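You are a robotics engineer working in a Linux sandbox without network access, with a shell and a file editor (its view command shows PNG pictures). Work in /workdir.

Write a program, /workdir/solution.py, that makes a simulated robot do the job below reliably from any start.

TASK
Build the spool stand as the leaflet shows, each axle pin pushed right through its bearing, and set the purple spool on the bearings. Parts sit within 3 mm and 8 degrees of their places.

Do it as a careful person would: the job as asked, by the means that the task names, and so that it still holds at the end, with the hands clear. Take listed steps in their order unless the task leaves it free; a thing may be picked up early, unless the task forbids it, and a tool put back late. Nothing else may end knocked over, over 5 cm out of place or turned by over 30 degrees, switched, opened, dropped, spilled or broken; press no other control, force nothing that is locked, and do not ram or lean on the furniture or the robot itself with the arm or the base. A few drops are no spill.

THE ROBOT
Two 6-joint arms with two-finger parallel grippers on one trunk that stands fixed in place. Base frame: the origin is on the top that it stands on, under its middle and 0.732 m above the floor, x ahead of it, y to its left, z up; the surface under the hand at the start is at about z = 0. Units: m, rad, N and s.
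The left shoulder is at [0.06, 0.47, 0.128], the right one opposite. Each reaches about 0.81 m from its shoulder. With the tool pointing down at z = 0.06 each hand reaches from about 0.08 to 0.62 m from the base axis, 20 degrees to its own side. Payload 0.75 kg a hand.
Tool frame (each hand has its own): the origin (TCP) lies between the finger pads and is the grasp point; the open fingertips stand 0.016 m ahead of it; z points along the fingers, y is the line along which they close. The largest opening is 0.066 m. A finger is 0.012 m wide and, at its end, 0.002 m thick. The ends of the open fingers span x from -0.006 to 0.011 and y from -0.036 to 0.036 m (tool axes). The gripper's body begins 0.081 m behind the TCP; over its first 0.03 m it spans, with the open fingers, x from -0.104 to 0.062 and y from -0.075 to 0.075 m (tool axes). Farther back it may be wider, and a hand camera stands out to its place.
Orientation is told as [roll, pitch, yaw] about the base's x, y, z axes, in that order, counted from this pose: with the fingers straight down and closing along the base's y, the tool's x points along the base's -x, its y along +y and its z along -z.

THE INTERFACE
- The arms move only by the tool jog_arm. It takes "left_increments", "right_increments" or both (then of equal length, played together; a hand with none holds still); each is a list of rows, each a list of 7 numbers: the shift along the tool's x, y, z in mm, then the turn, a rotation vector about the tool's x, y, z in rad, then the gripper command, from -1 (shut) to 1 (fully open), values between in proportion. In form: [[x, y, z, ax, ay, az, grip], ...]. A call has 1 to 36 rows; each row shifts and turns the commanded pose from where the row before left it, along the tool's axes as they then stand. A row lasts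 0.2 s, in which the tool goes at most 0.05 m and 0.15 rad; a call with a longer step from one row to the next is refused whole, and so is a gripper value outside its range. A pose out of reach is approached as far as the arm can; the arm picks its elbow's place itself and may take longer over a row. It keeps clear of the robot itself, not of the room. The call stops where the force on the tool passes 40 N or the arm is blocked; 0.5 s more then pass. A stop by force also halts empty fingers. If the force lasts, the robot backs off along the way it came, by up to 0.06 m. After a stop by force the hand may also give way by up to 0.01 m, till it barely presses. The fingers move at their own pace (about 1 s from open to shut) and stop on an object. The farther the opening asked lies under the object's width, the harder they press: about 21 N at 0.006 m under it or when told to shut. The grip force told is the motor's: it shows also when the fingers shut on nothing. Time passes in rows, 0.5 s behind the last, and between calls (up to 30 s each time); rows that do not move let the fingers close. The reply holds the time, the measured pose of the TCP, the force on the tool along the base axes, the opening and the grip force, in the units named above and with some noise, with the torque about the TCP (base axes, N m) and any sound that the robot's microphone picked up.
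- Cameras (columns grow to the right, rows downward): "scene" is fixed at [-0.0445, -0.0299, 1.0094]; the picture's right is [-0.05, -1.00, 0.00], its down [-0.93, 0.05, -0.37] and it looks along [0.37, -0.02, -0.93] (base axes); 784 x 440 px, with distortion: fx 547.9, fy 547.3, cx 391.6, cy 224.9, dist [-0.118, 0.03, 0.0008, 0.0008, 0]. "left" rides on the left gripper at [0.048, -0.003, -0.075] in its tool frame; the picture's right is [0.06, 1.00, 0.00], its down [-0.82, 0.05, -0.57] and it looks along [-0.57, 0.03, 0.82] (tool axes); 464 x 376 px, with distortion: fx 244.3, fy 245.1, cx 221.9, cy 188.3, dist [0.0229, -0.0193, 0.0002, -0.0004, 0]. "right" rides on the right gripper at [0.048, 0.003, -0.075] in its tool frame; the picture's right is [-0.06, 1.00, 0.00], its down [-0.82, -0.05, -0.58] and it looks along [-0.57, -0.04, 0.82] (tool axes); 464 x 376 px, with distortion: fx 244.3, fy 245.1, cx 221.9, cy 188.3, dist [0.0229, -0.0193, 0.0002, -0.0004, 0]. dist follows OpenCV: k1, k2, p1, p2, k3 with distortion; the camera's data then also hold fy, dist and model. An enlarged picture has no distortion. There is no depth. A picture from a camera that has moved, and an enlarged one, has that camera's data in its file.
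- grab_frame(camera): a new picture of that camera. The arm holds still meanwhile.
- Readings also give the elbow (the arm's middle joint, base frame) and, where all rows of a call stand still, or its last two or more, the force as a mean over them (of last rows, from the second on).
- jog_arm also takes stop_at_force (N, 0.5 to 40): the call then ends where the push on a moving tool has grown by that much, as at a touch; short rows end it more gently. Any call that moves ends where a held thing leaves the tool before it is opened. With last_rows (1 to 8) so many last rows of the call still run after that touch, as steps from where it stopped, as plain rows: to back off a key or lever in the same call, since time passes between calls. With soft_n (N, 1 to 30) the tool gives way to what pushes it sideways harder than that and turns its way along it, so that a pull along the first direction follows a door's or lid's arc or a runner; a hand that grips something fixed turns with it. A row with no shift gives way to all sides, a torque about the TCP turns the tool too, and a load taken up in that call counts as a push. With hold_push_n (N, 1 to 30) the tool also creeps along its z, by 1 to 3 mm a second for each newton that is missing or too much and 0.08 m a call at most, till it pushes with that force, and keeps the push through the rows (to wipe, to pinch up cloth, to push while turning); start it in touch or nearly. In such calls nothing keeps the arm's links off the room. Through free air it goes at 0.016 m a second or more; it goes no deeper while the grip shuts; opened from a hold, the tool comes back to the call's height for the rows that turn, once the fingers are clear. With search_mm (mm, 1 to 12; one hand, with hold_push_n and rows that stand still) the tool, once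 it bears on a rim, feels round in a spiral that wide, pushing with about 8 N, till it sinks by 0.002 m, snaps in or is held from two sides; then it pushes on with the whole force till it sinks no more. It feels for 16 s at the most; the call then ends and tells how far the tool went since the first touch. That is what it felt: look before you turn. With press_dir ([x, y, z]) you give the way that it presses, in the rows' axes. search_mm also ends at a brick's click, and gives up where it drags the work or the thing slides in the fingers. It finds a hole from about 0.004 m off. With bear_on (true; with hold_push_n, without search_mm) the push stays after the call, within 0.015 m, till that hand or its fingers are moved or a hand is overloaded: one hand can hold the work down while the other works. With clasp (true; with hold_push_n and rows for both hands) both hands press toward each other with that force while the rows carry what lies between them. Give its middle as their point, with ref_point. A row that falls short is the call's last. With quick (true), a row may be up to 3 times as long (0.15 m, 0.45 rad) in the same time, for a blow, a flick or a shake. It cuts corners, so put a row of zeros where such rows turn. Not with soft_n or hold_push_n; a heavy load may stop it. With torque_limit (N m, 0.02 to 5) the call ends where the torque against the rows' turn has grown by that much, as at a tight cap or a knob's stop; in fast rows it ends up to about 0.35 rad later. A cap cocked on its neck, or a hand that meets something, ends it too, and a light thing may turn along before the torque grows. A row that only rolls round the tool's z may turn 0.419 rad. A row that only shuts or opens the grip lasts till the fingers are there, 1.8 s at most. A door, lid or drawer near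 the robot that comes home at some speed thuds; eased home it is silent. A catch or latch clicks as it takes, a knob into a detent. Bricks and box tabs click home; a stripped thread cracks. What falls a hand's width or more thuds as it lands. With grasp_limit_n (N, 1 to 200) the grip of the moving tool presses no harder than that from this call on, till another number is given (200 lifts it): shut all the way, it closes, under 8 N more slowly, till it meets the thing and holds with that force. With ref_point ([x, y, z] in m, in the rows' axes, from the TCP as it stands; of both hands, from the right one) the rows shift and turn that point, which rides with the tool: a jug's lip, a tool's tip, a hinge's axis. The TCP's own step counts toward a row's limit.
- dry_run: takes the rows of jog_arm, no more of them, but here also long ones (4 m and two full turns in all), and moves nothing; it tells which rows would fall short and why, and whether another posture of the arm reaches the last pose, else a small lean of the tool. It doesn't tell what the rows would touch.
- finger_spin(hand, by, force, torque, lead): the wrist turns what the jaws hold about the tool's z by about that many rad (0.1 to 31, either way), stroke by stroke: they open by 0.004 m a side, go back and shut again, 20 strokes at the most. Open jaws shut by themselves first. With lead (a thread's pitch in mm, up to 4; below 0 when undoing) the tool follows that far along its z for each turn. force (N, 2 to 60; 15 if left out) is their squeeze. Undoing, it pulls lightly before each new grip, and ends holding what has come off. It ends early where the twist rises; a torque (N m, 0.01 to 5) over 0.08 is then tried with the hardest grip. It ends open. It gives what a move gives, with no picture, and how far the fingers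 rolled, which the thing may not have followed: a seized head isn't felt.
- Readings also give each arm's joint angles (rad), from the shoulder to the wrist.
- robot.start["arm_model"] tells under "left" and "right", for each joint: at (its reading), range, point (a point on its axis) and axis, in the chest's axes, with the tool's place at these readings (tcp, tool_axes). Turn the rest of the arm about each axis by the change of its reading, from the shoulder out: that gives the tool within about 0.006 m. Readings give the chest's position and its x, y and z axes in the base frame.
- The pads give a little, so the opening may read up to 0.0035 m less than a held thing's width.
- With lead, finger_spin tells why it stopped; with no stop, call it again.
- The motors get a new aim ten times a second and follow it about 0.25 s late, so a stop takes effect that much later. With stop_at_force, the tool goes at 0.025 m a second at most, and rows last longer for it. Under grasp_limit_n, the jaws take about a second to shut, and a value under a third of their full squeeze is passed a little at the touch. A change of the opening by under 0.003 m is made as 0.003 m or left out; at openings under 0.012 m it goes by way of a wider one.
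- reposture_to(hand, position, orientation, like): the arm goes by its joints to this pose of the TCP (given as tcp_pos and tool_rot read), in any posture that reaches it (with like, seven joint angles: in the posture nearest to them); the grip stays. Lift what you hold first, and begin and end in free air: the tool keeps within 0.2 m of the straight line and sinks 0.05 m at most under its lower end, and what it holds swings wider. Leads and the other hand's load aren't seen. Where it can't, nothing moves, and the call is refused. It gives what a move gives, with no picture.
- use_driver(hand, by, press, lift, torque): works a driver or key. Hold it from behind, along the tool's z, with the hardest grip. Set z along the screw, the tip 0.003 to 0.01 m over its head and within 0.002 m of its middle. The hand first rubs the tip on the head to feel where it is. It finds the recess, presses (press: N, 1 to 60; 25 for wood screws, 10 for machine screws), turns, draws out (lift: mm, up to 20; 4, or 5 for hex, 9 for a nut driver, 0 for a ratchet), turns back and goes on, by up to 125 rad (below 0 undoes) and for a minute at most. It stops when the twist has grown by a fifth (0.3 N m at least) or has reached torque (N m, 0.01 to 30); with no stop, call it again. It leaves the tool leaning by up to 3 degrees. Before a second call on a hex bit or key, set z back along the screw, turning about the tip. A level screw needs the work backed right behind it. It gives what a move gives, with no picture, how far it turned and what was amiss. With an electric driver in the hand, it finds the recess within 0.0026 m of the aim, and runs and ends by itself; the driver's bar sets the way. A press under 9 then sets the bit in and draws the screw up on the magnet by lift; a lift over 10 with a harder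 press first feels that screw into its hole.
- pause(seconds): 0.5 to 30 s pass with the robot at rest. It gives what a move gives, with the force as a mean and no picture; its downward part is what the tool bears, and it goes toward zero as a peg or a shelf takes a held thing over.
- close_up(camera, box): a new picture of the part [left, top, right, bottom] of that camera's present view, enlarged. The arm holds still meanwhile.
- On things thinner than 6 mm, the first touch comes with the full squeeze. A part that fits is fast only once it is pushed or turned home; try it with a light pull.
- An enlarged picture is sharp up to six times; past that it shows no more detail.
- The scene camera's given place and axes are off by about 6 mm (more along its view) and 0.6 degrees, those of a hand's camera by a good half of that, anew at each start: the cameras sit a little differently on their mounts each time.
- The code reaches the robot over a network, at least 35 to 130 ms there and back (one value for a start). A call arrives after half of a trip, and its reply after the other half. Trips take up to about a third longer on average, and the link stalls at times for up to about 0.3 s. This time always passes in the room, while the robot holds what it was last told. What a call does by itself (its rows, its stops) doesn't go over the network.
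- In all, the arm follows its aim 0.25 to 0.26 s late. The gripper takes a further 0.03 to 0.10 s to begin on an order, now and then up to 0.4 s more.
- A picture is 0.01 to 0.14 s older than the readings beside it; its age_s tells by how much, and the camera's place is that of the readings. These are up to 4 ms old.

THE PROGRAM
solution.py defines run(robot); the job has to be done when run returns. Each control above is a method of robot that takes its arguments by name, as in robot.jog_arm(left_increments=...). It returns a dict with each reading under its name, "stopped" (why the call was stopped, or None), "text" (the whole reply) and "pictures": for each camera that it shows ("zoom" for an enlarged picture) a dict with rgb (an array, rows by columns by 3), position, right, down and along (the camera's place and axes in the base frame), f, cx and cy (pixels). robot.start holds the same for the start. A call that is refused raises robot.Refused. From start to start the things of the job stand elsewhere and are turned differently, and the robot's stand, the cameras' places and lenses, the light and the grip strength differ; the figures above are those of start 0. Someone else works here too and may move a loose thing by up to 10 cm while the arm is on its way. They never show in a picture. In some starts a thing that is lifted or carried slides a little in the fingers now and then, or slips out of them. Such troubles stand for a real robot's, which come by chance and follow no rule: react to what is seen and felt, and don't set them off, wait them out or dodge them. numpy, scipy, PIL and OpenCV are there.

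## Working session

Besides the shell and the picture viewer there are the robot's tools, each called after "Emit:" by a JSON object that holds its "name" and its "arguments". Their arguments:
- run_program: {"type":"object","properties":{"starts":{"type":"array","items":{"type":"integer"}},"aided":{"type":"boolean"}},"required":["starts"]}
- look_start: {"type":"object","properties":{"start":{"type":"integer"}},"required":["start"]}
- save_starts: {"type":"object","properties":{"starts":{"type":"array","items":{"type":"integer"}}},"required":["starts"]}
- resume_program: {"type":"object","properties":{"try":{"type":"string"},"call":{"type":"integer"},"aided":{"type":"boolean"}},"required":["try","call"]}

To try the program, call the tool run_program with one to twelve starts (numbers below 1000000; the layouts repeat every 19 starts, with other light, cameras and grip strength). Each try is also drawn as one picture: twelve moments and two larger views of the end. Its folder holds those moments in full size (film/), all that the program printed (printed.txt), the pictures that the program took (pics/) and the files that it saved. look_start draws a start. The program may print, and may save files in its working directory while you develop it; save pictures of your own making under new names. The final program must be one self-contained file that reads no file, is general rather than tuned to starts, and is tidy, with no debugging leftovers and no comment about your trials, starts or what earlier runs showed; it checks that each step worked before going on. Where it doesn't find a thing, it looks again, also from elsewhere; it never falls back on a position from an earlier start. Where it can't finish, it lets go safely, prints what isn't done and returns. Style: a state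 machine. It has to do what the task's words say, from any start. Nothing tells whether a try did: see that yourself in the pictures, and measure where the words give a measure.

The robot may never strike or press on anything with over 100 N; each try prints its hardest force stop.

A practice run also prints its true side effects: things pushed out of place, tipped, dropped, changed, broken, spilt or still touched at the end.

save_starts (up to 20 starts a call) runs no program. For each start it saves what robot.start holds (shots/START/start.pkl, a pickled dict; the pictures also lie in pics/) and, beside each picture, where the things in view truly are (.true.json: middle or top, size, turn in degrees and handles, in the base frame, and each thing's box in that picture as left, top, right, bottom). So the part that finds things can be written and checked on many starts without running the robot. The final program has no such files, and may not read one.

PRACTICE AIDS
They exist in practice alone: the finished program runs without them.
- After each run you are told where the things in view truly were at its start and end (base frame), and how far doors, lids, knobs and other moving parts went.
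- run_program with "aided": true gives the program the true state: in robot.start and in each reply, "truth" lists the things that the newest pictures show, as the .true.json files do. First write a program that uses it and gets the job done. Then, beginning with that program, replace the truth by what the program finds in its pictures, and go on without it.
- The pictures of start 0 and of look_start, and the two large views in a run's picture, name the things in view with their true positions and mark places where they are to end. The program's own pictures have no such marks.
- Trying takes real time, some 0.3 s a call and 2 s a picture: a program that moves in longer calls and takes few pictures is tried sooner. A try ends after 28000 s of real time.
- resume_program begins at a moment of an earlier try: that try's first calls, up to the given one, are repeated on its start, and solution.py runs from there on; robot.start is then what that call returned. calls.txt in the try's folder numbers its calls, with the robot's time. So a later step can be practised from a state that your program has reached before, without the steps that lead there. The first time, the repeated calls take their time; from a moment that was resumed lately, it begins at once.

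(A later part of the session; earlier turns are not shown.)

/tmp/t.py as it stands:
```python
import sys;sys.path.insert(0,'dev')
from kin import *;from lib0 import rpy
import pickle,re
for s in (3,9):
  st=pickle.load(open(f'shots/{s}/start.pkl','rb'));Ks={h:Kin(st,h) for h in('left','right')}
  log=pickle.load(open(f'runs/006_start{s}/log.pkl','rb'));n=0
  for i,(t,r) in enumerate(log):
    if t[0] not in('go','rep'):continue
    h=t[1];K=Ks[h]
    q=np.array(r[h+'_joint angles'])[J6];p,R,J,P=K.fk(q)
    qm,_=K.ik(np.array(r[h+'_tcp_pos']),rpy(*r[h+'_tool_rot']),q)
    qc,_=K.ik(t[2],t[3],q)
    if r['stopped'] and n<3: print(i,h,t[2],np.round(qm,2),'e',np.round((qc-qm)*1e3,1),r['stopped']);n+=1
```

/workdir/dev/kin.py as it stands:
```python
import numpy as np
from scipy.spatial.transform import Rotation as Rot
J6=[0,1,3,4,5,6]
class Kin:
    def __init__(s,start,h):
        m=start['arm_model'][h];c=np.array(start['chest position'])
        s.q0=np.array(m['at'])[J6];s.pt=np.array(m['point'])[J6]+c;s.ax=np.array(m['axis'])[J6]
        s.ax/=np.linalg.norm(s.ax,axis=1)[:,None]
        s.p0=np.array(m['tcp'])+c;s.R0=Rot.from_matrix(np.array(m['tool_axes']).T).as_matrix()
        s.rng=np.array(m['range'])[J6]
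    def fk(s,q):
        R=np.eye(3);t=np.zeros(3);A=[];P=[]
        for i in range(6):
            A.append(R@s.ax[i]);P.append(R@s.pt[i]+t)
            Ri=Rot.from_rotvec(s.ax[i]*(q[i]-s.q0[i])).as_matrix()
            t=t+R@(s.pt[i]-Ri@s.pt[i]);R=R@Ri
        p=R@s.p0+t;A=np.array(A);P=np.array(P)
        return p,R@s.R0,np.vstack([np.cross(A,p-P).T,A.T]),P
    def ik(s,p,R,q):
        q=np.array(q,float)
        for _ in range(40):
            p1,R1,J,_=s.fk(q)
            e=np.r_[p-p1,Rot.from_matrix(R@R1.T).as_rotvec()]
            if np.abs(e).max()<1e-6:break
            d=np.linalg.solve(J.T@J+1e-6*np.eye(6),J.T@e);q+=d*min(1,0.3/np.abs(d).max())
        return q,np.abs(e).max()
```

```bash
cd /workdir; sed -i "s/if r\['stopped'\] and n<3:/if s==3 or (s==9 and h=='left' and i<30):/; s/,r\['stopped'\]);n+=1/,[l for l in r['text'].split('\\\\n') if not l.startswith(('left_','right_','t:','chest')) and 'allow a turn' not in l]);n+=1/" /tmp/t.py; python3 /tmp/t.py | cut -c1-330
```

```text
0 right [ 0.3  -0.35  0.26] [ 0.47 -0.27  1.77 -0.    1.66  0.47] e [ -6.4 -28.7   1.2   3.3  -1.1  -9.9] []
1 left [0.3 0.3 0.2] [ 0.61 -0.21  1.89  0.    1.46  0.61] e [ 8.5  4.1 -0.7 -2.5 -1.7  6.8] []
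2 left [0.2509 0.0399 0.1248] [ 1.27  0.36  1.47 -0.28  1.26  1.38] e [  0.1  -4.  -15.3  -9.2   5.6   2.2] []
5 left [0.2353 0.0581 0.1237] [ 1.33  0.33  1.57 -0.39  1.23  1.51] e [ -0.6 -47.5  17.7  -9.5  -9.5   2.6] []
7 left [0.2295 0.0652 0.1241] [ 1.34  0.31  1.61 -0.39  1.22  1.53] e [  1.  -45.9  15.9  -6.8  -6.4   3. ] []
9 left [0.235  0.0374 0.1294] [ 1.27  0.36  1.44 -0.19  1.3   1.28] e [ -7.4  -5.7 -11.8   5.    3.4  -6.1] []
11 left [0.1972 0.0279 0.1155] [1.26 0.41 1.4  0.02 1.37 0.99] e [ -6.3  -4.5 -16.6   5.1   5.8 -12.9] []
13 left [0.2226 0.0145 0.111 ] [1.22 0.49 1.29 0.03 1.4  0.95] e [ -4.2  -4.8 -17.3  -1.    4.5  -5.5] []
15 left [0.1782 0.0573 0.1019] [1.23 0.12 1.95 0.21 0.72 2.87] e [  3.8 -30.9   1.1  -3.6  -7.7   9. ] []
17 left [0.2224 0.0358 0.1153] [1.16 0.2  1.77 0.2  0.85 2.63] e [-10.3  -4.6 -11.    6.3   3.6 -16.5] []
19 left [0.2236 0.0362 0.1092] [1.15 0.21 1.77 0.2  0.84 2.62] e [ -7.5  -7.    3.1   6.9  -5.2 -11.4] []
21 left [0.238  0.0303 0.1057] [1.14 0.28 1.67 0.16 0.93 2.69] e [ -6.6  -3.9 -15.1   3.7   7.9  -5.3] []
23 left [0.2439 0.0851 0.1082] [1.04 0.14 1.9  0.26 0.82 2.55] e [ -4.4 -46.2  14.4   6.3  -6.9  -7.2] []
25 left [0.2446 0.0884 0.0964] [1.03 0.14 1.93 0.27 0.78 2.52] e [ -1.8 -34.4   8.9   7.2  -6.5  -5.4] []
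27 left [0.1922 0.0661 0.1289] [1.07 0.13 1.95 0.19 0.76 3.05] e [ 163.5   58.2 -273.7 -149.6  402.1 2771.3] ['left hand out of reach, approached as far as the arm can: row 4 (row 4: joint 6 at its end (1 is at the shoulder); short by 0.003 m and 0.105 rad)']
29 left [0.2466 0.0488 0.1007] [1.08 0.12 1.95 0.19 0.76 3.06] e [  35.1  155.8 -305.9  -83.2  264.9 2744.2] ['left hand out of reach, approached as far as the arm can: row 1 (row 1: joint 6 at its end (1 is at the shoulder); short by 0.017 m and 0.052 rad)']
31 left [0.2573 0.0447 0.083 ] [1.1  0.14 1.95 0.21 0.72 3.06] e [  -6.   186.9 -315.8  -90.9  271.  2715.2] []
33 left [0.1946 0.0765 0.1249] [0.95 0.15 1.77 0.2  0.99 2.92] e [ 240.6  -82.8   95.   -68.7  -57.3 2908. ] []
35 left [0.1882 0.045  0.1207] [0.93 0.16 1.82 0.2  1.01 2.98] e [ 293.5  -30.3    1.1  -32.9 -159.7 2951.9] []
37 left [0.1987 0.0481 0.1196] [0.95 0.15 1.83 0.19 1.01 3.01] e [ 245.9  -25.7   -0.7  -14.9 -163.  2885.8] []
39 left [0.2257 0.0454 0.1196] [0.93 0.15 1.83 0.26 1.01 3.06] e [  403.9   154.8  -276.4  -582.5   200.4 -1651.5] ['left hand out of reach, approached as far as the arm can: row 2 (row 2: joint 6 at its end (1 is at the shoulder); short by 0.005 m and 0.14 rad)']
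41 left [0.2398 0.0423 0.1059] [0.95 0.01 2.23 0.48 0.37 2.83] e [  180.5   431.2  -866.8  -381.7  1020.1 -1781.9] []
43 left [0.2217 0.0634 0.1046] [1.01 0.01 2.17 0.35 0.39 3.  ] e [  141.5   344.8  -658.8  -256.4   941.8 -1940.9] []
45 left [0.2308 0.1753 0.1126] [1.05 0.01 2.16 0.32 0.38 3.06] e [ -100.3    86.8  -300.4  -148.9   945.4 -2232.6] ['left hand out of reach, approached as far as the arm can: row 1 (row 1: joint 6 at its end (1 is at the shoulder); short by 0.011 m and 0.017 rad)']
47 left [0.2422 0.2231 0.1135] [1.05 0.01 2.16 0.33 0.38 3.06] e [ -153.9   -76.1  -118.2  -264.5   820.9 -2137.2] ['left hand out of reach, approached as far as the arm can: row 1 (row 1: joint 6 at its end (1 is at the shoulder); short by 0.021 m and 0.087 rad)']
49 left [0.2727 0.2111 0.0984] [1.05 0.01 2.26 0.46 0.28 2.91] e [ -200.3    30.1  -286.8  -405.    893.8 -2034.6] []
51 left [0.3  0.35 0.25] [ 1.09 -0.04  2.27  0.35  0.32  3.05] e [ -625.6  -261.4  -460.9  -354.2  1307.5 -2588.7] ['left hand out of reach, approached as far as the arm can: row 2 (row 2: joint 6 at its end (1 is at the shoulder); short by 0.009 m and 0.0 rad)']
52 right [ 0.2302 -0.005   0.2147] [1.09 0.65 0.7  0.31 1.94 1.21] e [  7.5  -1.5 -23.1   9.8   9.6   8. ] []
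55 right [ 0.2378 -0.0214  0.2158] [1.19 0.51 0.96 0.01 1.73 1.05] e [  5.9 -47.3   3.5  -7.1  -4.1  -0. ] []
57 right [ 0.2412 -0.0353  0.2258] [1.18 0.46 0.99 0.01 1.72 1.03] e [ -1.8 -51.    7.7  -2.3   5.9  -4.3] []
59 right [ 0.2337 -0.03    0.207 ] [ 1.31  0.39  1.19 -0.28  1.54  1.37] e [  6.4 -44.8   3.6 -14.5  -3.4   8.8] []
61 right [0.225  0.0105 0.2093] [1.11 0.7  0.63 0.37 1.93 1.34] e [ -6.2  -5.1 -11.   11.6   2.5  -0.4] []
63 right [0.2278 0.0189 0.2172] [1.11 0.81 0.4  0.4  2.04 1.39] e [ -2.3   3.7 -28.8   7.1  11.8   5.7] []
65 right [0.2038 0.0063 0.2114] [1.23 0.3  1.32 0.12 1.25 2.58] e [  2.8 -43.8   3.2  -5.3 -10.6  10.1] []
67 right [ 0.2474 -0.0437  0.23  ] [1.15 0.31 1.16 0.04 1.6  2.65] e [ -7.4   4.3 -19.3  -2.8   3.2   0.9] []
69 right [ 0.2479 -0.0331  0.2163] [1.15 0.34 1.15 0.04 1.58 2.66] e [ -2.6   7.8 -21.2  -2.7  -5.1  -0.4] []
71 right [0.204  0.0159 0.2134] [1.25 0.35 1.2  0.09 1.36 2.89] e [ -1.  -20.8  -2.1   3.7 -14.1   0.2] []
73 right [ 0.1852 -0.0272  0.2116] [1.27 0.24 1.39 0.07 1.35 2.74] e [ -2.3 -32.5 -11.8  -0.5   3.2  -6.3] []
75 right [ 0.1918 -0.04    0.2336] [1.25 0.21 1.37 0.07 1.41 2.72] e [ -6.2 -36.4 -20.8   2.    5.8  -7.6] []
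77 right [0.198  0.0176 0.2023] [1.24 0.21 1.34 0.08 1.42 3.06] e [  18.7  131.7 -120.5    3.5  -95.2 2706.2] ['right hand out of reach, approached as far as the arm can: row 3 (row 3: joint 6 at its end (1 is at the shoulder); short by 0.002 m and 0.07 rad)']
79 right [ 0.2369 -0.0027  0.201 ] [1.25 0.21 1.32 0.08 1.42 3.06] e [ -73.9  129.  -100.7   14.7  -62.1 2629.1] ['right hand out of reach, approached as far as the arm can: row 1 (row 1: joint 6 at its end (1 is at the shoulder); short by 0.017 m and 0.017 rad)']
81 right [ 0.2301 -0.0043  0.187 ] [1.24 0.23 1.33 0.08 1.4  3.05] e [ -52.5   93.8  -32.6   10.1  -93.8 2646.7] []
83 right [ 0.1873 -0.0042  0.2215] [1.21 0.24 1.3  0.09 1.45 3.05] e [  42.9  -91.8  165.7   50.8 -324.4 2915.9] ['right hand out of reach, approached as far as the arm can: row 1 (row 1: joint 6 at its end (1 is at the shoulder); short by 0.006 m and 0.035 rad)']
85 right [ 0.1787 -0.031   0.2161] [1.18 0.13 1.52 0.16 1.01 2.99] e [ 124.9  159.4 -303.  -147.6  558.1 3055.3] []
87 right [ 0.165  -0.04    0.2204] [1.14 0.13 1.49 0.18 1.04 2.95] e [ 183.2  117.1 -214.9 -168.3  529.1 3115.8] []
89 right [ 0.2501 -0.0432  0.2108] [1.15 0.13 1.51 0.18 1.   3.06] e [  -97.    369.6  -572.2    61.6   848.2 -1993.3] ['right hand out of reach, approached as far as the arm can: row 2 (row 2: joint 6 at its end (1 is at the shoulder); short by 0.009 m and 0.14 rad)']
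91 right [ 0.1961 -0.0219  0.2222] [1.14 0.16 1.42 0.19 1.1  3.06] e [  217.6   209.2  -317.2  -375.8   545.5 -1647.3] ['right hand out of reach, approached as far as the arm can: row 1 (row 1: joint 6 at its end (1 is at the shoulder); short by 0.007 m and 0.07 rad)']
93 right [ 0.1889 -0.0404  0.2297] [1.14 0.16 1.41 0.19 1.11 3.06] e [  225.    132.1  -217.   -379.5   522.1 -1639.6] ['right hand out of reach, approached as far as the arm can: row 1 (row 1: joint 6 at its end (1 is at the shoulder); short by 0.007 m and 0.0 rad)']
95 right [ 0.2059 -0.1934  0.2065] [1.15 0.16 1.41 0.19 1.11 3.06] e [   99.8  -369.2   493.6  -458.1   272.  -1734.6] ['right hand out of reach, approached as far as the arm can: row 1 (row 1: joint 6 at its end (1 is at the shoulder); short by 0.02 m and 0.017 rad)']
97 right [ 0.2003 -0.1933  0.2019] [ 1.17 -0.02  1.93  0.55  0.23  2.72] e [ -234.3   -37.3  -170.3  -289.5  1379.6 -1749.5] []
99 right [ 0.1792 -0.2057  0.2023] [ 1.21 -0.02  1.86  0.34  0.26  2.95] e [ -239.8  -109.1   -18.2   -79.5  1339.6 -1949.3] []
101 right [ 0.3  -0.35  0.25] [ 1.26 -0.03  1.89  0.24  0.29  3.06] e [ -791.8  -265.8   -76.   -237.3  1338.9 -2597.9] ['right hand out of reach, approached as far as the arm can: row 2 (row 2: joint 6 at its end (1 is at the shoulder); short by 0.011 m and 0.017 rad)']
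1 left [0.3 0.3 0.2] [ 0.62 -0.18  1.89 -0.    1.46  0.62] e [ -4.3 -26.4   2.3   0.8  -2.3  -4.2] []
2 left [ 0.3009 -0.0101  0.1248] [ 1.2   0.6   1.09 -0.27  1.39  1.27] e [  2.9  -0.3 -23.9  -2.9   7.    3.3] []
5 left [0.2853 0.0081 0.1237] [ 1.25  0.55  1.25 -0.37  1.31  1.39] e [  3.1 -50.    5.2 -11.3  -6.4   9.5] []
7 left [0.2795 0.0152 0.1241] [ 1.26  0.51  1.31 -0.37  1.29  1.41] e [  2.3 -46.6   0.9  -6.2  -2.2   3.1] []
9 left [ 0.285  -0.0126  0.1294] [ 1.2   0.59  1.06 -0.18  1.42  1.2 ] e [ -5.3   0.3 -27.7   7.9  14.   -9.4] []
11 left [ 0.2472 -0.0221  0.1155] [1.2  0.67 0.97 0.02 1.54 0.93] e [ -2.3  -6.8 -11.3   3.2   5.6  -1. ] []
13 left [ 0.2726 -0.0355  0.111 ] [1.17 0.78 0.78 0.02 1.62 0.9 ] e [ -2.8  -6.4 -14.9   2.2   4.1  -4.2] []
15 left [0.2282 0.0073 0.1019] [1.15 0.32 1.68 0.23 0.81 2.8 ] e [  3.  -40.9   0.9  -3.5  -5.4   9.8] []
17 left [ 0.2724 -0.0142  0.1153] [1.09 0.4  1.46 0.21 0.96 2.59] e [ -2.3   2.1 -24.6  -2.1   9.   -4.1] []
19 left [ 0.2736 -0.0138  0.1092] [1.09 0.41 1.46 0.22 0.95 2.57] e [ -2.5   1.8 -12.8   0.3  -2.   -1.1] []
21 left [ 0.288  -0.0197  0.1057] [1.08 0.49 1.34 0.17 1.06 2.64] e [ -1.2   3.2 -25.9  -5.    9.6   9.2] []
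23 left [0.2939 0.0351 0.1082] [1.   0.36 1.6  0.26 0.92 2.53] e [ -3.2 -48.8  15.5   4.9 -13.7  -7.2] []
25 left [0.2946 0.0384 0.0964] [0.99 0.35 1.64 0.27 0.88 2.51] e [  0.2 -37.    6.8   1.6 -10.8  -4.1] []
27 left [0.2422 0.0161 0.1289] [1.03 0.34 1.65 0.19 0.86 3.05] e [ 142.1   60.6 -293.3 -143.2  407.1 2705.9] ['left hand out of reach, approached as far as the arm can: row 4 (row 4: joint 6 at its end (1 is at the shoulder); short by 0.003 m and 0.07 rad)']
29 left [ 0.2966 -0.0012  0.1007] [1.03 0.33 1.65 0.2  0.86 3.06] e [  34.   167.9 -361.8  -87.5  297.4 2712.4] ['left hand out of reach, approached as far as the arm can: row 1 (row 1: joint 6 at its end (1 is at the shoulder); short by 0.019 m and 0.052 rad)']
```

```bash
cd /workdir; ls; ls dev runs; wc -l dev/*.py solution.py; cat dev/kin.py dev/core.py dev/lib0.py
```

```text
dev
pics
runs
shots
solution.py
start0
dev:
basefit.py
core.py
fit0.py
kin.py
lib0.py
mont.py

runs:
002_start0
003_start0
004_start0
005_start0
006_start3
006_start6
006_start8
006_start9
  103 dev/basefit.py
   48 dev/core.py
   14 dev/fit0.py
   26 dev/kin.py
   32 dev/lib0.py
   13 dev/mont.py
   86 solution.py
  322 total
import numpy as np
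from scipy.spatial.transform import Rotation as Rot
J6=[0,1,3,4,5,6]
class Kin:
    def __init__(s,start,h):
        m=start['arm_model'][h];c=np.array(start['chest position'])
        s.q0=np.array(m['at'])[J6];s.pt=np.array(m['point'])[J6]+c;s.ax=np.array(m['axis'])[J6]
        s.ax/=np.linalg.norm(s.ax,axis=1)[:,None]
        s.p0=np.array(m['tcp'])+c;s.R0=Rot.from_matrix(np.array(m['tool_axes']).T).as_matrix()
        s.rng=np.array(m['range'])[J6]
    def fk(s,q):
        R=np.eye(3);t=np.zeros(3);A=[];P=[]
        for i in range(6):
            A.append(R@s.ax[i]);P.append(R@s.pt[i]+t)
            Ri=Rot.from_rotvec(s.ax[i]*(q[i]-s.q0[i])).as_matrix()
            t=t+R@(s.pt[i]-Ri@s.pt[i]);R=R@Ri
        p=R@s.p0+t;A=np.array(A);P=np.array(P)
        return p,R@s.R0,np.vstack([np.cross(A,p-P).T,A.T]),P
    def ik(s,p,R,q):
        q=np.array(q,float)
        for _ in range(40):
            p1,R1,J,_=s.fk(q)
            e=np.r_[p-p1,Rot.from_matrix(R@R1.T).as_rotvec()]
            if np.abs(e).max()<1e-6:break
            d=np.linalg.solve(J.T@J+1e-6*np.eye(6),J.T@e);q+=d*min(1,0.3/np.abs(d).max())
        return q,np.abs(e).max()
import numpy as np, cv2, json
from PIL import Image
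from scipy.spatial.transform import Rotation as Rot
from scipy.optimize import least_squares
np.set_printoptions(precision=3,suppress=True,linewidth=160)
def load(f):
    p=json.load(open(f+'.json'));p['rgb']=np.asarray(Image.open(f+'.png').convert('RGB'));return p
def unit(v): return v/np.linalg.norm(v,axis=-1,keepdims=True)
def pose(R=None,t=(0,0,0)):
    T=np.eye(4);T[:3,3]=t
    if R is not None:T[:3,:3]=R
    return T
def app(T,P): return P@T[:3,:3].T+T[:3,3]
inv=np.linalg.inv
def rv(w): return Rot.from_rotvec(w).as_matrix()
class Pic:
    def __init__(s,p):
        s.rgb=p['rgb'];s.f=np.array([p['f'],p.get('fy',p['f'])]);s.c=np.array([p['cx'],p['cy']]);s.dist=p.get('dist')
        s.T=pose(Rot.from_matrix(np.array([p['right'],p['down'],p['along']]).T).as_matrix(),np.array(p['position'])*1e3)
        s.img=cv2.GaussianBlur(np.sqrt(s.rgb.astype(np.float32)+4),(0,0),0.7);s.h,s.w=s.rgb.shape[:2]
    def proj(s,P):
        z=np.maximum(P[:,2],1.)
        x=P[:,0]/z;y=P[:,1]/z
        if s.dist is not None:
            k1,k2,p1,p2,k3=s.dist;r=np.minimum(x*x+y*y,2);g=1+k1*r+k2*r*r
            x,y=x*g+2*p1*x*y+p2*(r+2*x*x),y*g+p1*(r+2*y*y)+2*p2*x*y
        return np.c_[x,y]*s.f+s.c
    def profiles(s,uv,n,reach):
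        o=np.arange(-reach-1,reach+2,dtype=np.float32);t=np.c_[-n[:,1],n[:,0]];acc=0
        for a in(-2,-1,0,1,2):
            m=(uv+a*t)[:,None]+o[None,:,None]*n[:,None]
            acc=acc+cv2.remap(s.img,m[...,0].astype('f4'),m[...,1].astype('f4'),cv2.INTER_LINEAR,borderMode=cv2.BORDER_REPLICATE)
        return acc/5
def seg(a,b,step=2.):
    a=np.array(a,float);b=np.array(b,float);L=np.linalg.norm(b-a);return a,b
def box(lo,hi,extra=()):
    pl=[]
    for i in range(3):
        e=np.zeros(3);e[i]=1;pl+=[np.r_[e,hi[i]],np.r_[-e,-lo[i]]]
    return np.array(pl+list(extra))
def hidden(P,eye,solids,eps=0.15):
    out=np.zeros(len(P),bool);D=eye-P
    for S in solids:
        a=S[:,3]-eps-P@S[:,:3].T;b=D@S[:,:3].T
        t=a/np.where(np.abs(b)<1e-9,1e-9,b)
        lo=np.where(b<0,t,0).max(1);hi=np.where(b>=0,t,1).min(1)
        out|=np.maximum(lo,0)<np.minimum(hi,1)
    return out
import numpy as np, pickle, time
from scipy.spatial.transform import Rotation as Rot
np.set_printoptions(precision=4,suppress=True,linewidth=160)
R0=np.diag([-1.,1,-1])
def rpy(r,p,y): return Rot.from_euler('xyz',[r,p,y]).as_matrix()@R0
LOG=[]
def log(tag,r):
    LOG.append((tag,{k:v for k,v in r.items() if k not in('pictures',)}))
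    pickle.dump(LOG,open('log.pkl','wb'))
class Arm:
    def __init__(s,robot,h):
        s.robot=robot;s.h=h;s.upd(robot.start);s.cp=s.p.copy();s.cR=s.R.copy();s.g=1.
    def upd(s,r):
        s.r=r
        s.p=np.array(r[s.h+'_tcp_pos']);s.R=rpy(*r[s.h+'_tool_rot'])
    def rows(s,p,R,g,step=0.02,astep=0.1,hold=0):
        rv=Rot.from_matrix(s.cR.T@R).as_rotvec()
        n=max(1,int(np.ceil(max(np.linalg.norm(p-s.cp)/step,np.linalg.norm(rv)/astep))))
        d=(p-s.cp)/n;out=[];Rc=s.cR.copy()
        for i in range(n):
            out.append([*(Rc.T@d*1000),*(rv/n),g]);Rc=Rc@Rot.from_rotvec(rv/n).as_matrix()
        out+=[[0,0,0,0,0,0,g]]*hold
        return [[float(x) for x in o] for o in out]
    def go(s,p,R=None,g=None,step=0.02,astep=0.1,hold=0,**kw):
        p=np.array(p,float);R=s.cR if R is None else R;g=s.g if g is None else g
        rows=s.rows(p,R,g,step,astep,hold)
        for i in range(0,len(rows),36):
            t=time.time()
            r=s.robot.jog_arm(**{s.h+'_increments':rows[i:i+36]},**kw)
        s.cp=p;s.cR=R;s.g=g;s.upd(r);log(('go',s.h,p,R),r)
        print(s.h,'cmd',p,'err mm',(s.p-p)*1e3,'deg',np.degrees(Rot.from_matrix(s.R@R.T).as_rotvec()),'F',r[s.h+'_wrist_force'],'w',r[s.h+'_width'],r['stopped'],list(r['pictures']),'t',r['t'],round(time.time()-t,2))
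        return r
```

```bash
cd /workdir; cat dev/basefit.py; cat dev/mont.py; sed -n '/^def run/,$p' solution.py
```

```text
import sys;sys.path.insert(0,'dev')
from core import *
G=dict(t=4.,r=1.,a=55.,yc=23.8,wo=8.,wi=3.9,cy=1.6,cz=1.5,hf=18.5,pl=11.4,pc=1.6,hx=36.,hz=17.5,cr=5.1,H=26.,Lx=62.,Ly=48.)
def model(g,eye):
    globals().update(g);P=[];T=[];K=[]
    def line(A,B,n,k):
        A=np.array(A,float);B=np.array(B,float);u=(np.arange(n)+.5)/n
        P.append(A+u[:,None]*(B-A));T.append(np.tile(unit(B-A),(n,1)));K.extend([k]*n)
    sol=[]
    for sx in(-1,1):
        for ax,(L,M) in enumerate(((Lx,Ly),(Ly,Lx))):
            out=sx*eye[ax]-L
            z=r if out>0 else t-r
            nn=unit(np.array([eye[2]-z,-(out+r)]))
            A=np.zeros(3);A[ax]=sx*(L-r+r*nn[0]);A[2]=z+r*nn[1];A[1-ax]=-M+2;B=A.copy();B[1-ax]=M-2
            line(A,B,40,1 if out>0 else 0)
    for sy in(-1,1):
        c=sy*yc
        for sw in(-1,1):
            yo=c+sw*wo;yi=c+sw*wi;ym=c+sw*(wi+cy)
            nrm=unit(np.array([0,-sw*cz,cy]))
            sol.append(box([-a,min(yo,yi),0],[a,max(yo,yi),H],[np.r_[nrm,nrm@[0,ym,H]]]))
            line([-a,yo,H],[a,yo,H],40,2);line([-a,ym,H],[a,ym,H],40,3);line([-a,yi,H-cz],[a,yi,H-cz],40,4);line([-a,yo,t],[a,yo,t],40,5)
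            for sx in(-1,1):
                line([sx*a,yo,t],[sx*a,yo,H],8,6);line([sx*a,yo,H],[sx*a,yi,H],2,7);line([sx*a,yi,hf],[sx*a,yi,H-cz],2,7)
                if sw==sy or True:
                    y=yo if sw==sy else yi
                    if (eye[1]-sy*(31.8 if sw==sy else 20))*sy>0:
                        an=np.arange(20)*np.pi/10
                        P.append(np.c_[sx*hx+cr*np.cos(an),np.full(20,y),hz+cr*np.sin(an)]);T.append(np.c_[-np.sin(an),0*an,np.cos(an)]);K.extend([8]*20)
        for x0,x1 in((-a,-hx-pl),(-hx+pl,hx-pl),(hx+pl,a)): sol.append(box([x0,c-wi-1,0],[x1,c+wi+1,hf-2]))
        for sx in(-1,1):
            line([sx*a,c-wo,t],[sx*a,c+wo,t],6,9);line([sx*a,c-wi,hf],[sx*a,c+wi,hf],3,10)
            for sp in(-1,1): line([sx*hx+sp*(pl+pc),c-wi,hf],[sx*hx+sp*(pl+pc),c+wi,hf],3,11)
    return np.vstack(P),np.vstack(T),np.array(K),sol
def search(pic,Tco,P,T,reach,sil=False):
    Pc=app(Tco,P);uv=pic.proj(Pc);d=pic.proj(app(Tco,P+0.1*T))-uv
    n=unit(np.c_[-d[:,1],d[:,0]]+1e-12)
    pr=pic.profiles(uv,n,reach)
    g=np.linalg.norm(pr[:,2:]-pr[:,:-2],axis=2)
    o=np.arange(-reach,reach+1)
    pk=np.zeros_like(g,bool);pk[:,1:-1]=(g[:,1:-1]>=g[:,2:])&(g[:,1:-1]>g[:,:-2])
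    sc=np.minimum(g,1.5)*pk*np.exp(-(o/(0.7*reach))**2);i=np.clip(sc.argmax(1),1,2*reach-1);j=np.arange(len(P))
    a,b,c=g[j,i-1],g[j,i],g[j,i+1];off=o[i]+np.clip(.5*(a-c)/(a-2*b+c-1e-9),-.5,.5)
    q=pr**2;teal=(q[...,1]-q[...,0])/(q[...,1]+q[...,0])
    l=teal[j,np.maximum(i+1-3,0)];r_=teal[j,np.minimum(i+1+3,2*reach+2)]
    dark=np.minimum(*[np.where(teal[j,k]<0.15,q[j,k,1],255) for k in(np.maximum(i+1-3,0),np.minimum(i+1+3,2*reach+2))])<60
    ok=(sc.max(1)>0.15)&(uv[:,0]>3)&(uv[:,0]<pic.w-4)&(uv[:,1]>3)&(uv[:,1]<pic.h-4)&(np.maximum(l,r_)>0.15)&~dark&(Pc[:,2]>20)
    return uv+off[:,None]*n,n,ok,np.minimum(b,1.)
def draw(pic,Tco,g,sc=2):
    eye=inv(Tco)[:3,3];P,T,K,sol=model(g,eye);v=~hidden(P,eye,sol)
    im=cv2.resize((255*(pic.rgb/255.)**.7).astype('uint8'),None,fx=sc,fy=sc,interpolation=cv2.INTER_CUBIC)
    for u in pic.proj(app(Tco,P[v])): cv2.circle(im,tuple(((u+.5)*sc-.5).round().astype(int).tolist()),1,(255,0,0),-1)
    return im
if __name__=='__main__':
    import pickle
    sets=[('004',[53,54]),('004',[56,57]),('004',[61,62]),('004',[64,65]),('004',[67,68]),('004',[72,73]),('004',[76,77]),('004',[79,80]),('005',[4,5]),('005',[7,8,9]),('003',[35]),('003',[38,39])]
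    import glob
    S=[[Pic(load(glob.glob(f'runs/{r}_start0/pics/{i:03d}_*.png')[0][:-4])) for i in ii] for r,ii in sets]
    B=pose(t=[315,25,9])
    Ts=[]
    for ps in S:
        # coarse: brute search of camera turn by silhouette overlap
        pic=ps[0];q=cv2.GaussianBlur(pic.rgb.astype('f4'),(0,0),1);teal=((q[...,1]-q[...,0])/(q[...,1]+q[...,0]+10)>0.15).astype('f4');known=(teal>0)|(q[...,1]>75)
        Tc=pic.T.copy();Tc[:3,:3]=rv(np.radians([1.3,-2,-3.4]))@Tc[:3,:3];Tc[:3,3]+=[1,0,-3.5];T0=inv(Tc)@B
        X=np.array([[x,y,z] for x in(-1,1) for y in(-1,1) for z in(0,1)],float)
        def cost(w):
            Tt=T0@pose(rv(w[:3]*.01),w[3:]);m=np.zeros((pic.h*2,pic.w*2),'u1')
            for hb in(X*[62,48,4],X*[55,8,26]+[0,24,0],X*[55,8,26]-[0,24,0]):
                cv2.fillConvexPoly(m,cv2.convexHull((pic.proj(app(Tt,hb))*2*16+8).astype('i4')),255,cv2.LINE_AA,4)
            m=cv2.GaussianBlur(cv2.resize(m,(pic.w,pic.h),interpolation=cv2.INTER_AREA).astype('f4')/255,(0,0),2)
            return np.r_[((m-cv2.GaussianBlur(teal,(0,0),2))*known)[::2,::2].ravel(),w*.3]
        w=np.zeros(6)
        for _ in range(25):
            r0=cost(w);J=np.array([(cost(w+e*.5)-cost(w-e*.5)) for e in np.eye(6)]).T;w-=np.linalg.lstsq(J,r0,rcond=None)[0]
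        Ts.append(T0@pose(rv(w[:3]*.01),w[3:]))
    free=[k for k in G if k not in('Lx','pl')]
    g=dict(G)
    for it,reach in enumerate([6,5,4,4,3,3,3,3]):
        M=[]
        for ps,Tco in zip(S,Ts):
            eye=inv(Tco)[:3,3];P,T,K,sol=model(g,eye);v=~hidden(P,eye,sol);m=[]
            for pic in ps:
                e,n,ok,st=search(pic,Tco,P,T,reach+(2 if pic.dist is None else 0));m.append((e,n,ok&v,st))
            M.append((eye,m))
        def res(x,byk=False):
            gg=dict(g);gg.update(zip(free,x));out=[];kk=[]
            for i,(ps,Tco,(eye,m)) in enumerate(zip(S,Ts,M)):
                w=x[len(free)+6*i:][:6];Tt=Tco@pose(rv(w[:3]*.01),w[3:]);P,_,K,_=model(gg,eye)
                for pic,(e,n,ok,st) in zip(ps,m):
                    out.append((((pic.proj(app(Tt,P))-e)*n).sum(1)*st)[ok]);kk.append(K[ok])
            if byk: return np.concatenate(out),np.concatenate(kk)
            return np.r_[np.concatenate(out),(x[:len(free)]-[G[k] for k in free])*.5]
        r_=least_squares(res,np.r_[[g[k] for k in free],np.zeros(6*len(S))],loss='cauchy',f_scale=.4,max_nfev=6)
        e,kk=res(r_.x,True)
        g.update(zip(free,r_.x));Ts=[Tco@pose(rv(w[:3]*.01),w[3:]) for Tco,w in zip(Ts,r_.x[len(free):].reshape(-1,6))]
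        print({k:round(float(v),2) for k,v in g.items()},np.median(np.abs(e)))
    print({int(k):(int((kk==k).sum()),round(float(np.median(np.abs(e[kk==k]))),2)) for k in set(kk)})
    for ps,Tco in zip(S,Ts):
        Tc=B@inv(Tco);print(ps[0].T[:3,3],np.degrees(Rot.from_matrix(Tc[:3,:3]@ps[0].T[:3,:3].T).as_rotvec()),Tc[:3,3]-ps[0].T[:3,3])
    pickle.dump((g,Ts),open('/tmp/bf.pkl','wb'))
    ims=[draw(S[i][j],Ts[i],g) for i,j in((1,1),(4,1),(7,1),(9,2))]
    Image.fromarray(np.vstack([np.hstack(ims[:2]),np.hstack(ims[2:])])).save('/tmp/a.png')
import sys,glob
from PIL import Image,ImageDraw
def mont(fs,out,cols=4,w=None):
    ims=[Image.open(f).convert('RGB') for f in fs]
    if w: ims=[im.resize((w,int(im.height*w/im.width)),Image.LANCZOS) for im in ims]
    cw=max(i.width for i in ims);ch=max(i.height for i in ims)
    W=Image.new('RGB',(cw*cols,ch*((len(ims)+cols-1)//cols)))
    for i,(im,f) in enumerate(zip(ims,fs)):
        ImageDraw.Draw(im).text((3,3),f.split('/')[-1],fill=(255,0,0))
        W.paste(im,((i%cols)*cw,(i//cols)*ch))
    W.save(out)
if __name__=='__main__':
    mont(sys.argv[4:],sys.argv[1],int(sys.argv[2]),int(sys.argv[3]) or None)
def run(robot):
    import io,contextlib
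    rng=np.random.default_rng(1)
    B=[t for t in robot.start['truth'] if t['name']=='stand base'][0]['centre']
    print(B)
    L=Arm(robot,'left');R=Arm(robot,'right')
    for a,pos in((R,[0.3,-0.35,0.26]),(L,[0.3,0.3,0.2])):
        r=robot.reposture_to(hand=a.h,position=pos,orientation=[0,0,0]);a.upd(r);a.cp=np.array(pos);a.cR=rpy(0,0,0);log(('rep',a.h,a.cp,a.cR),r);print(r['text'][:200])
    for a,sg,z0 in((L,1,0.10),(R,-1,0.20)):
        K=Kin(robot.start,a.h);n=0
        while n<16:
            yaw=[0,sg*np.pi/2,-sg*np.pi/2,0][n//4]+rng.normal()*.1
            lean=rng.uniform(0,0.45)
            Rr=Rot.from_rotvec([-sg*lean,0,0]).as_matrix()@rpy(0,0,yaw) if n//4 in(1,2) else rpy(0,rng.uniform(-.4,.4),yaw)
            p=np.array([B[0],B[1],z0])+rng.uniform(-1,1,3)*[.04,.04,.0]+[0,sg*.03,rng.uniform(0,.03)]
            if n>=14: p[1]+=sg*.15
            q,e=K.ik(p,Rr,np.array(a.r[a.h+'_joint angles'])[J6])
            if e>1e-4 or q[2]<0.6: continue
            n+=1
            with contextlib.redirect_stdout(io.StringIO()):
                a.go(p,Rr,step=.03,astep=.14)
                r=robot.grab_frame(camera=a.h);log(('pic',a.h,r['pictures'][a.h]),r)
                if n==1:
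                    r=robot.close_up(camera=a.h,box=[100,80,340,240]);log(('zoom',a.h,r['pictures']['zoom']),r)
                if n%2==0:
                    a.go(p+rng.normal(size=3)*.012)
                    r=robot.grab_frame(camera=a.h);log(('pic',a.h,r['pictures'][a.h]),r)
        a.go([0.3,sg*0.35,0.25],rpy(0,0,0))
```

View /workdir/start0/pics/000_scene.png

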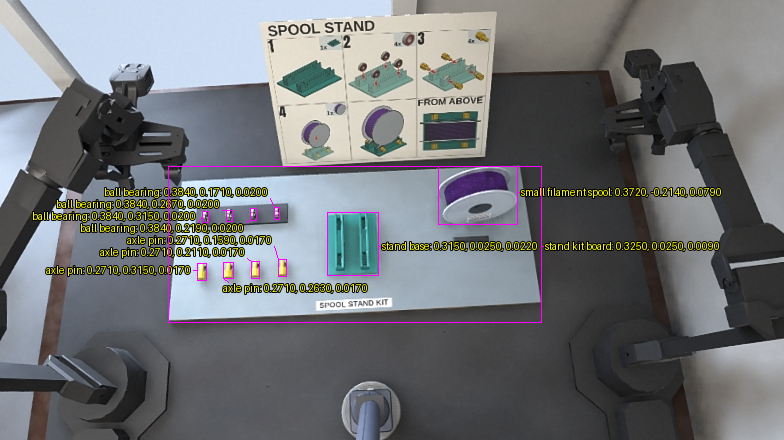

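```bash
cd /workdir; ls runs/003_start0/pics/*.png | head -80 | xargs -n1 basename | tr '\n' ' '; echo; ls runs/002_start0/pics/*.png | xargs -n1 basename | tr '\n' ' '; python3 dev/mont.py /tmp/a.png 3 0 runs/003_start0/pics/051_*.png runs/003_start0/pics/054_*.png runs/005_start0/pics/014_*.png runs/005_start0/pics/017_*.png runs/005_start0/pics/021_*.png runs/005_start0/pics/024_*.png; cat shots/0/pics/000_scene.true.json | head -60
```

```text
000_left.png 000_right.png 000_scene.png 002_left.png 035_left.png 038_left.png 039_zoom.png 041_left.png 042_zoom.png 045_left.png 046_zoom.png 050_left.png 051_zoom.png 053_left.png 054_zoom.png 056_left.png 057_zoom.png 
000_left.png 000_right.png 000_scene.png 001_zoom.png 002_zoom.png 003_zoom.png 004_zoom.png 005_zoom.png 006_zoom.png 007_zoom.png 008_zoom.png 009_zoom.png 010_zoom.png {"time_s": 0.0, "things": [{"name": "ball bearing", "centre": [0.384, 0.315, 0.02], "size": [0.022, 0.022, 0.007], "yaw": 0.0, "tilt": 90, "foot_top_z": [0.008, 0.032], "box": [202, 211, 208, 222]}, {"name": "axle pin", "centre": [0.271, 0.315, 0.017], "size": [0.015, 0.015, 0.031], "yaw": -90.0, "tilt": 90, "foot_top_z": [0.009, 0.024], "box": [197, 263, 206, 280]}, {"name": "ball bearing", "centre": [0.384, 0.267, 0.02], "size": [0.022, 0.022, 0.007], "yaw": 0.0, "tilt": 90, "foot_top_z": [0.008, 0.032], "box": [226, 210, 232, 221]}, {"name": "axle pin", "centre": [0.271, 0.263, 0.017], "size": [0.015, 0.015, 0.031], "yaw": -90.0, "tilt": 90, "foot_top_z": [0.009, 0.024], "box": [223, 262, 233, 278]}, {"name": "ball bearing", "centre": [0.384, 0.219, 0.02], "size": [0.022, 0.022, 0.007], "yaw": 0.0, "tilt": 90, "foot_top_z": [0.008, 0.032], "box": [250, 208, 256, 220]}, {"name": "axle pin", "centre": [0.271, 0.211, 0.017], "size": [0.015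, 0.015, 0.031], "yaw": -90.0, "tilt": 90, "foot_top_z": [0.009, 0.024], "box": [251, 261, 259, 278]}, {"name": "ball bearing", "centre": [0.384, 0.171, 0.02], "size": [0.022, 0.022, 0.007], "yaw": 0.0, "tilt": 90, "foot_top_z": [0.008, 0.032], "box": [274, 207, 279, 219]}, {"name": "axle pin", "centre": [0.271, 0.159, 0.017], "size": [0.015, 0.015, 0.031], "yaw": -90.0, "tilt": 90, "foot_top_z": [0.009, 0.024], "box": [278, 259, 286, 276]}, {"name": "small filament spool", "centre": [0.372, -0.214, 0.079], "size": [0.05, 0.14, 0.14], "yaw": 7.0, "tilt": 6, "foot_top_z": [0.002, 0.155], "box": [438, 166, 517, 224]}, {"name": "stand base", "centre": [0.315, 0.025, 0.022], "size": [0.096, 0.124, 0.026], "yaw": -90.0, "tilt": 0, "foot_top_z": [0.009, 0.035], "box": [327, 212, 378, 275]}, {"name": "stand kit board", "centre": [0.325, 0.025, 0.009], "size": [0.7, 0.29, 0.017], "yaw": -90.0, "tilt": 0, "foot_top_z": [0.0, 0.017], "box": [168, 166, 541, 322]}]}
```

View /tmp/a.png

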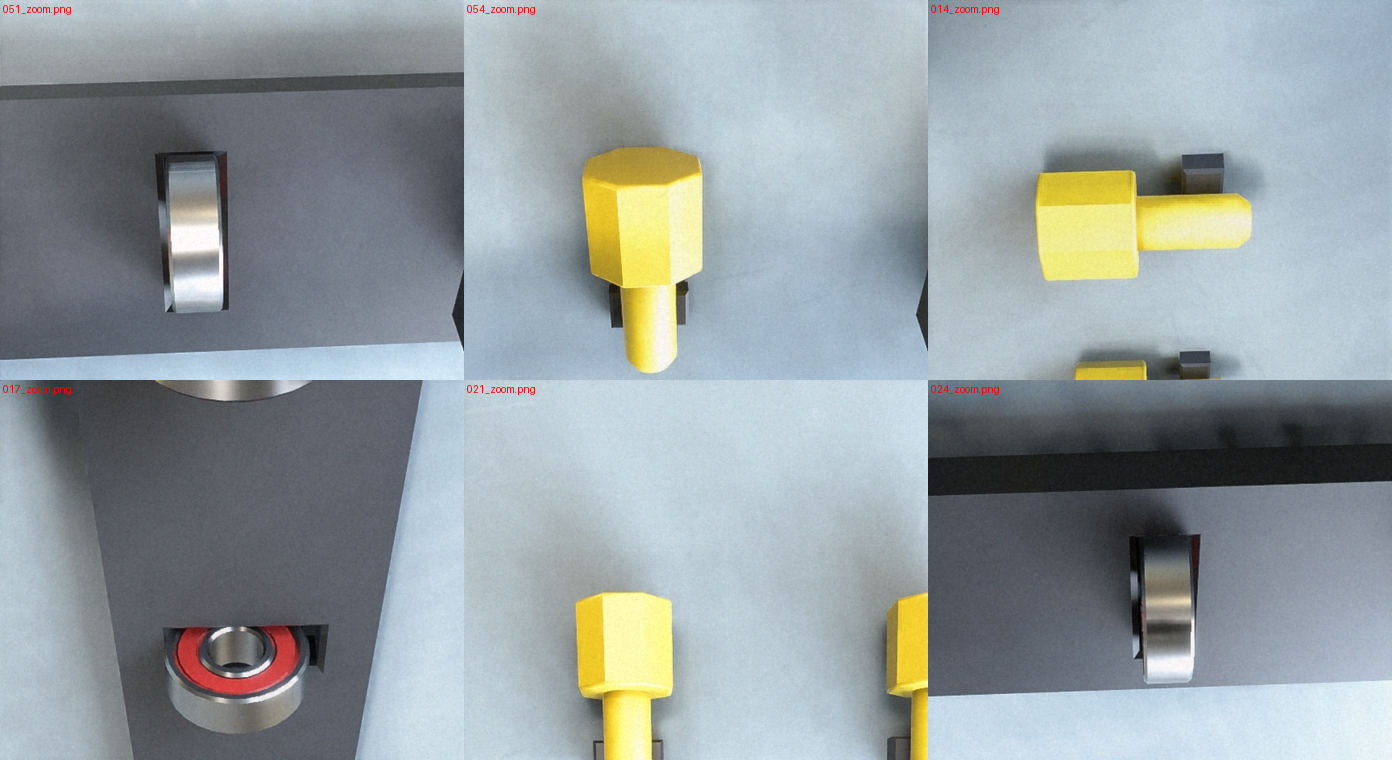

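```bash
cd /workdir; python3 dev/mont.py /tmp/b.png 3 520 runs/002_start0/pics/00[1-6]_zoom.png
```

```text
(no output)
```

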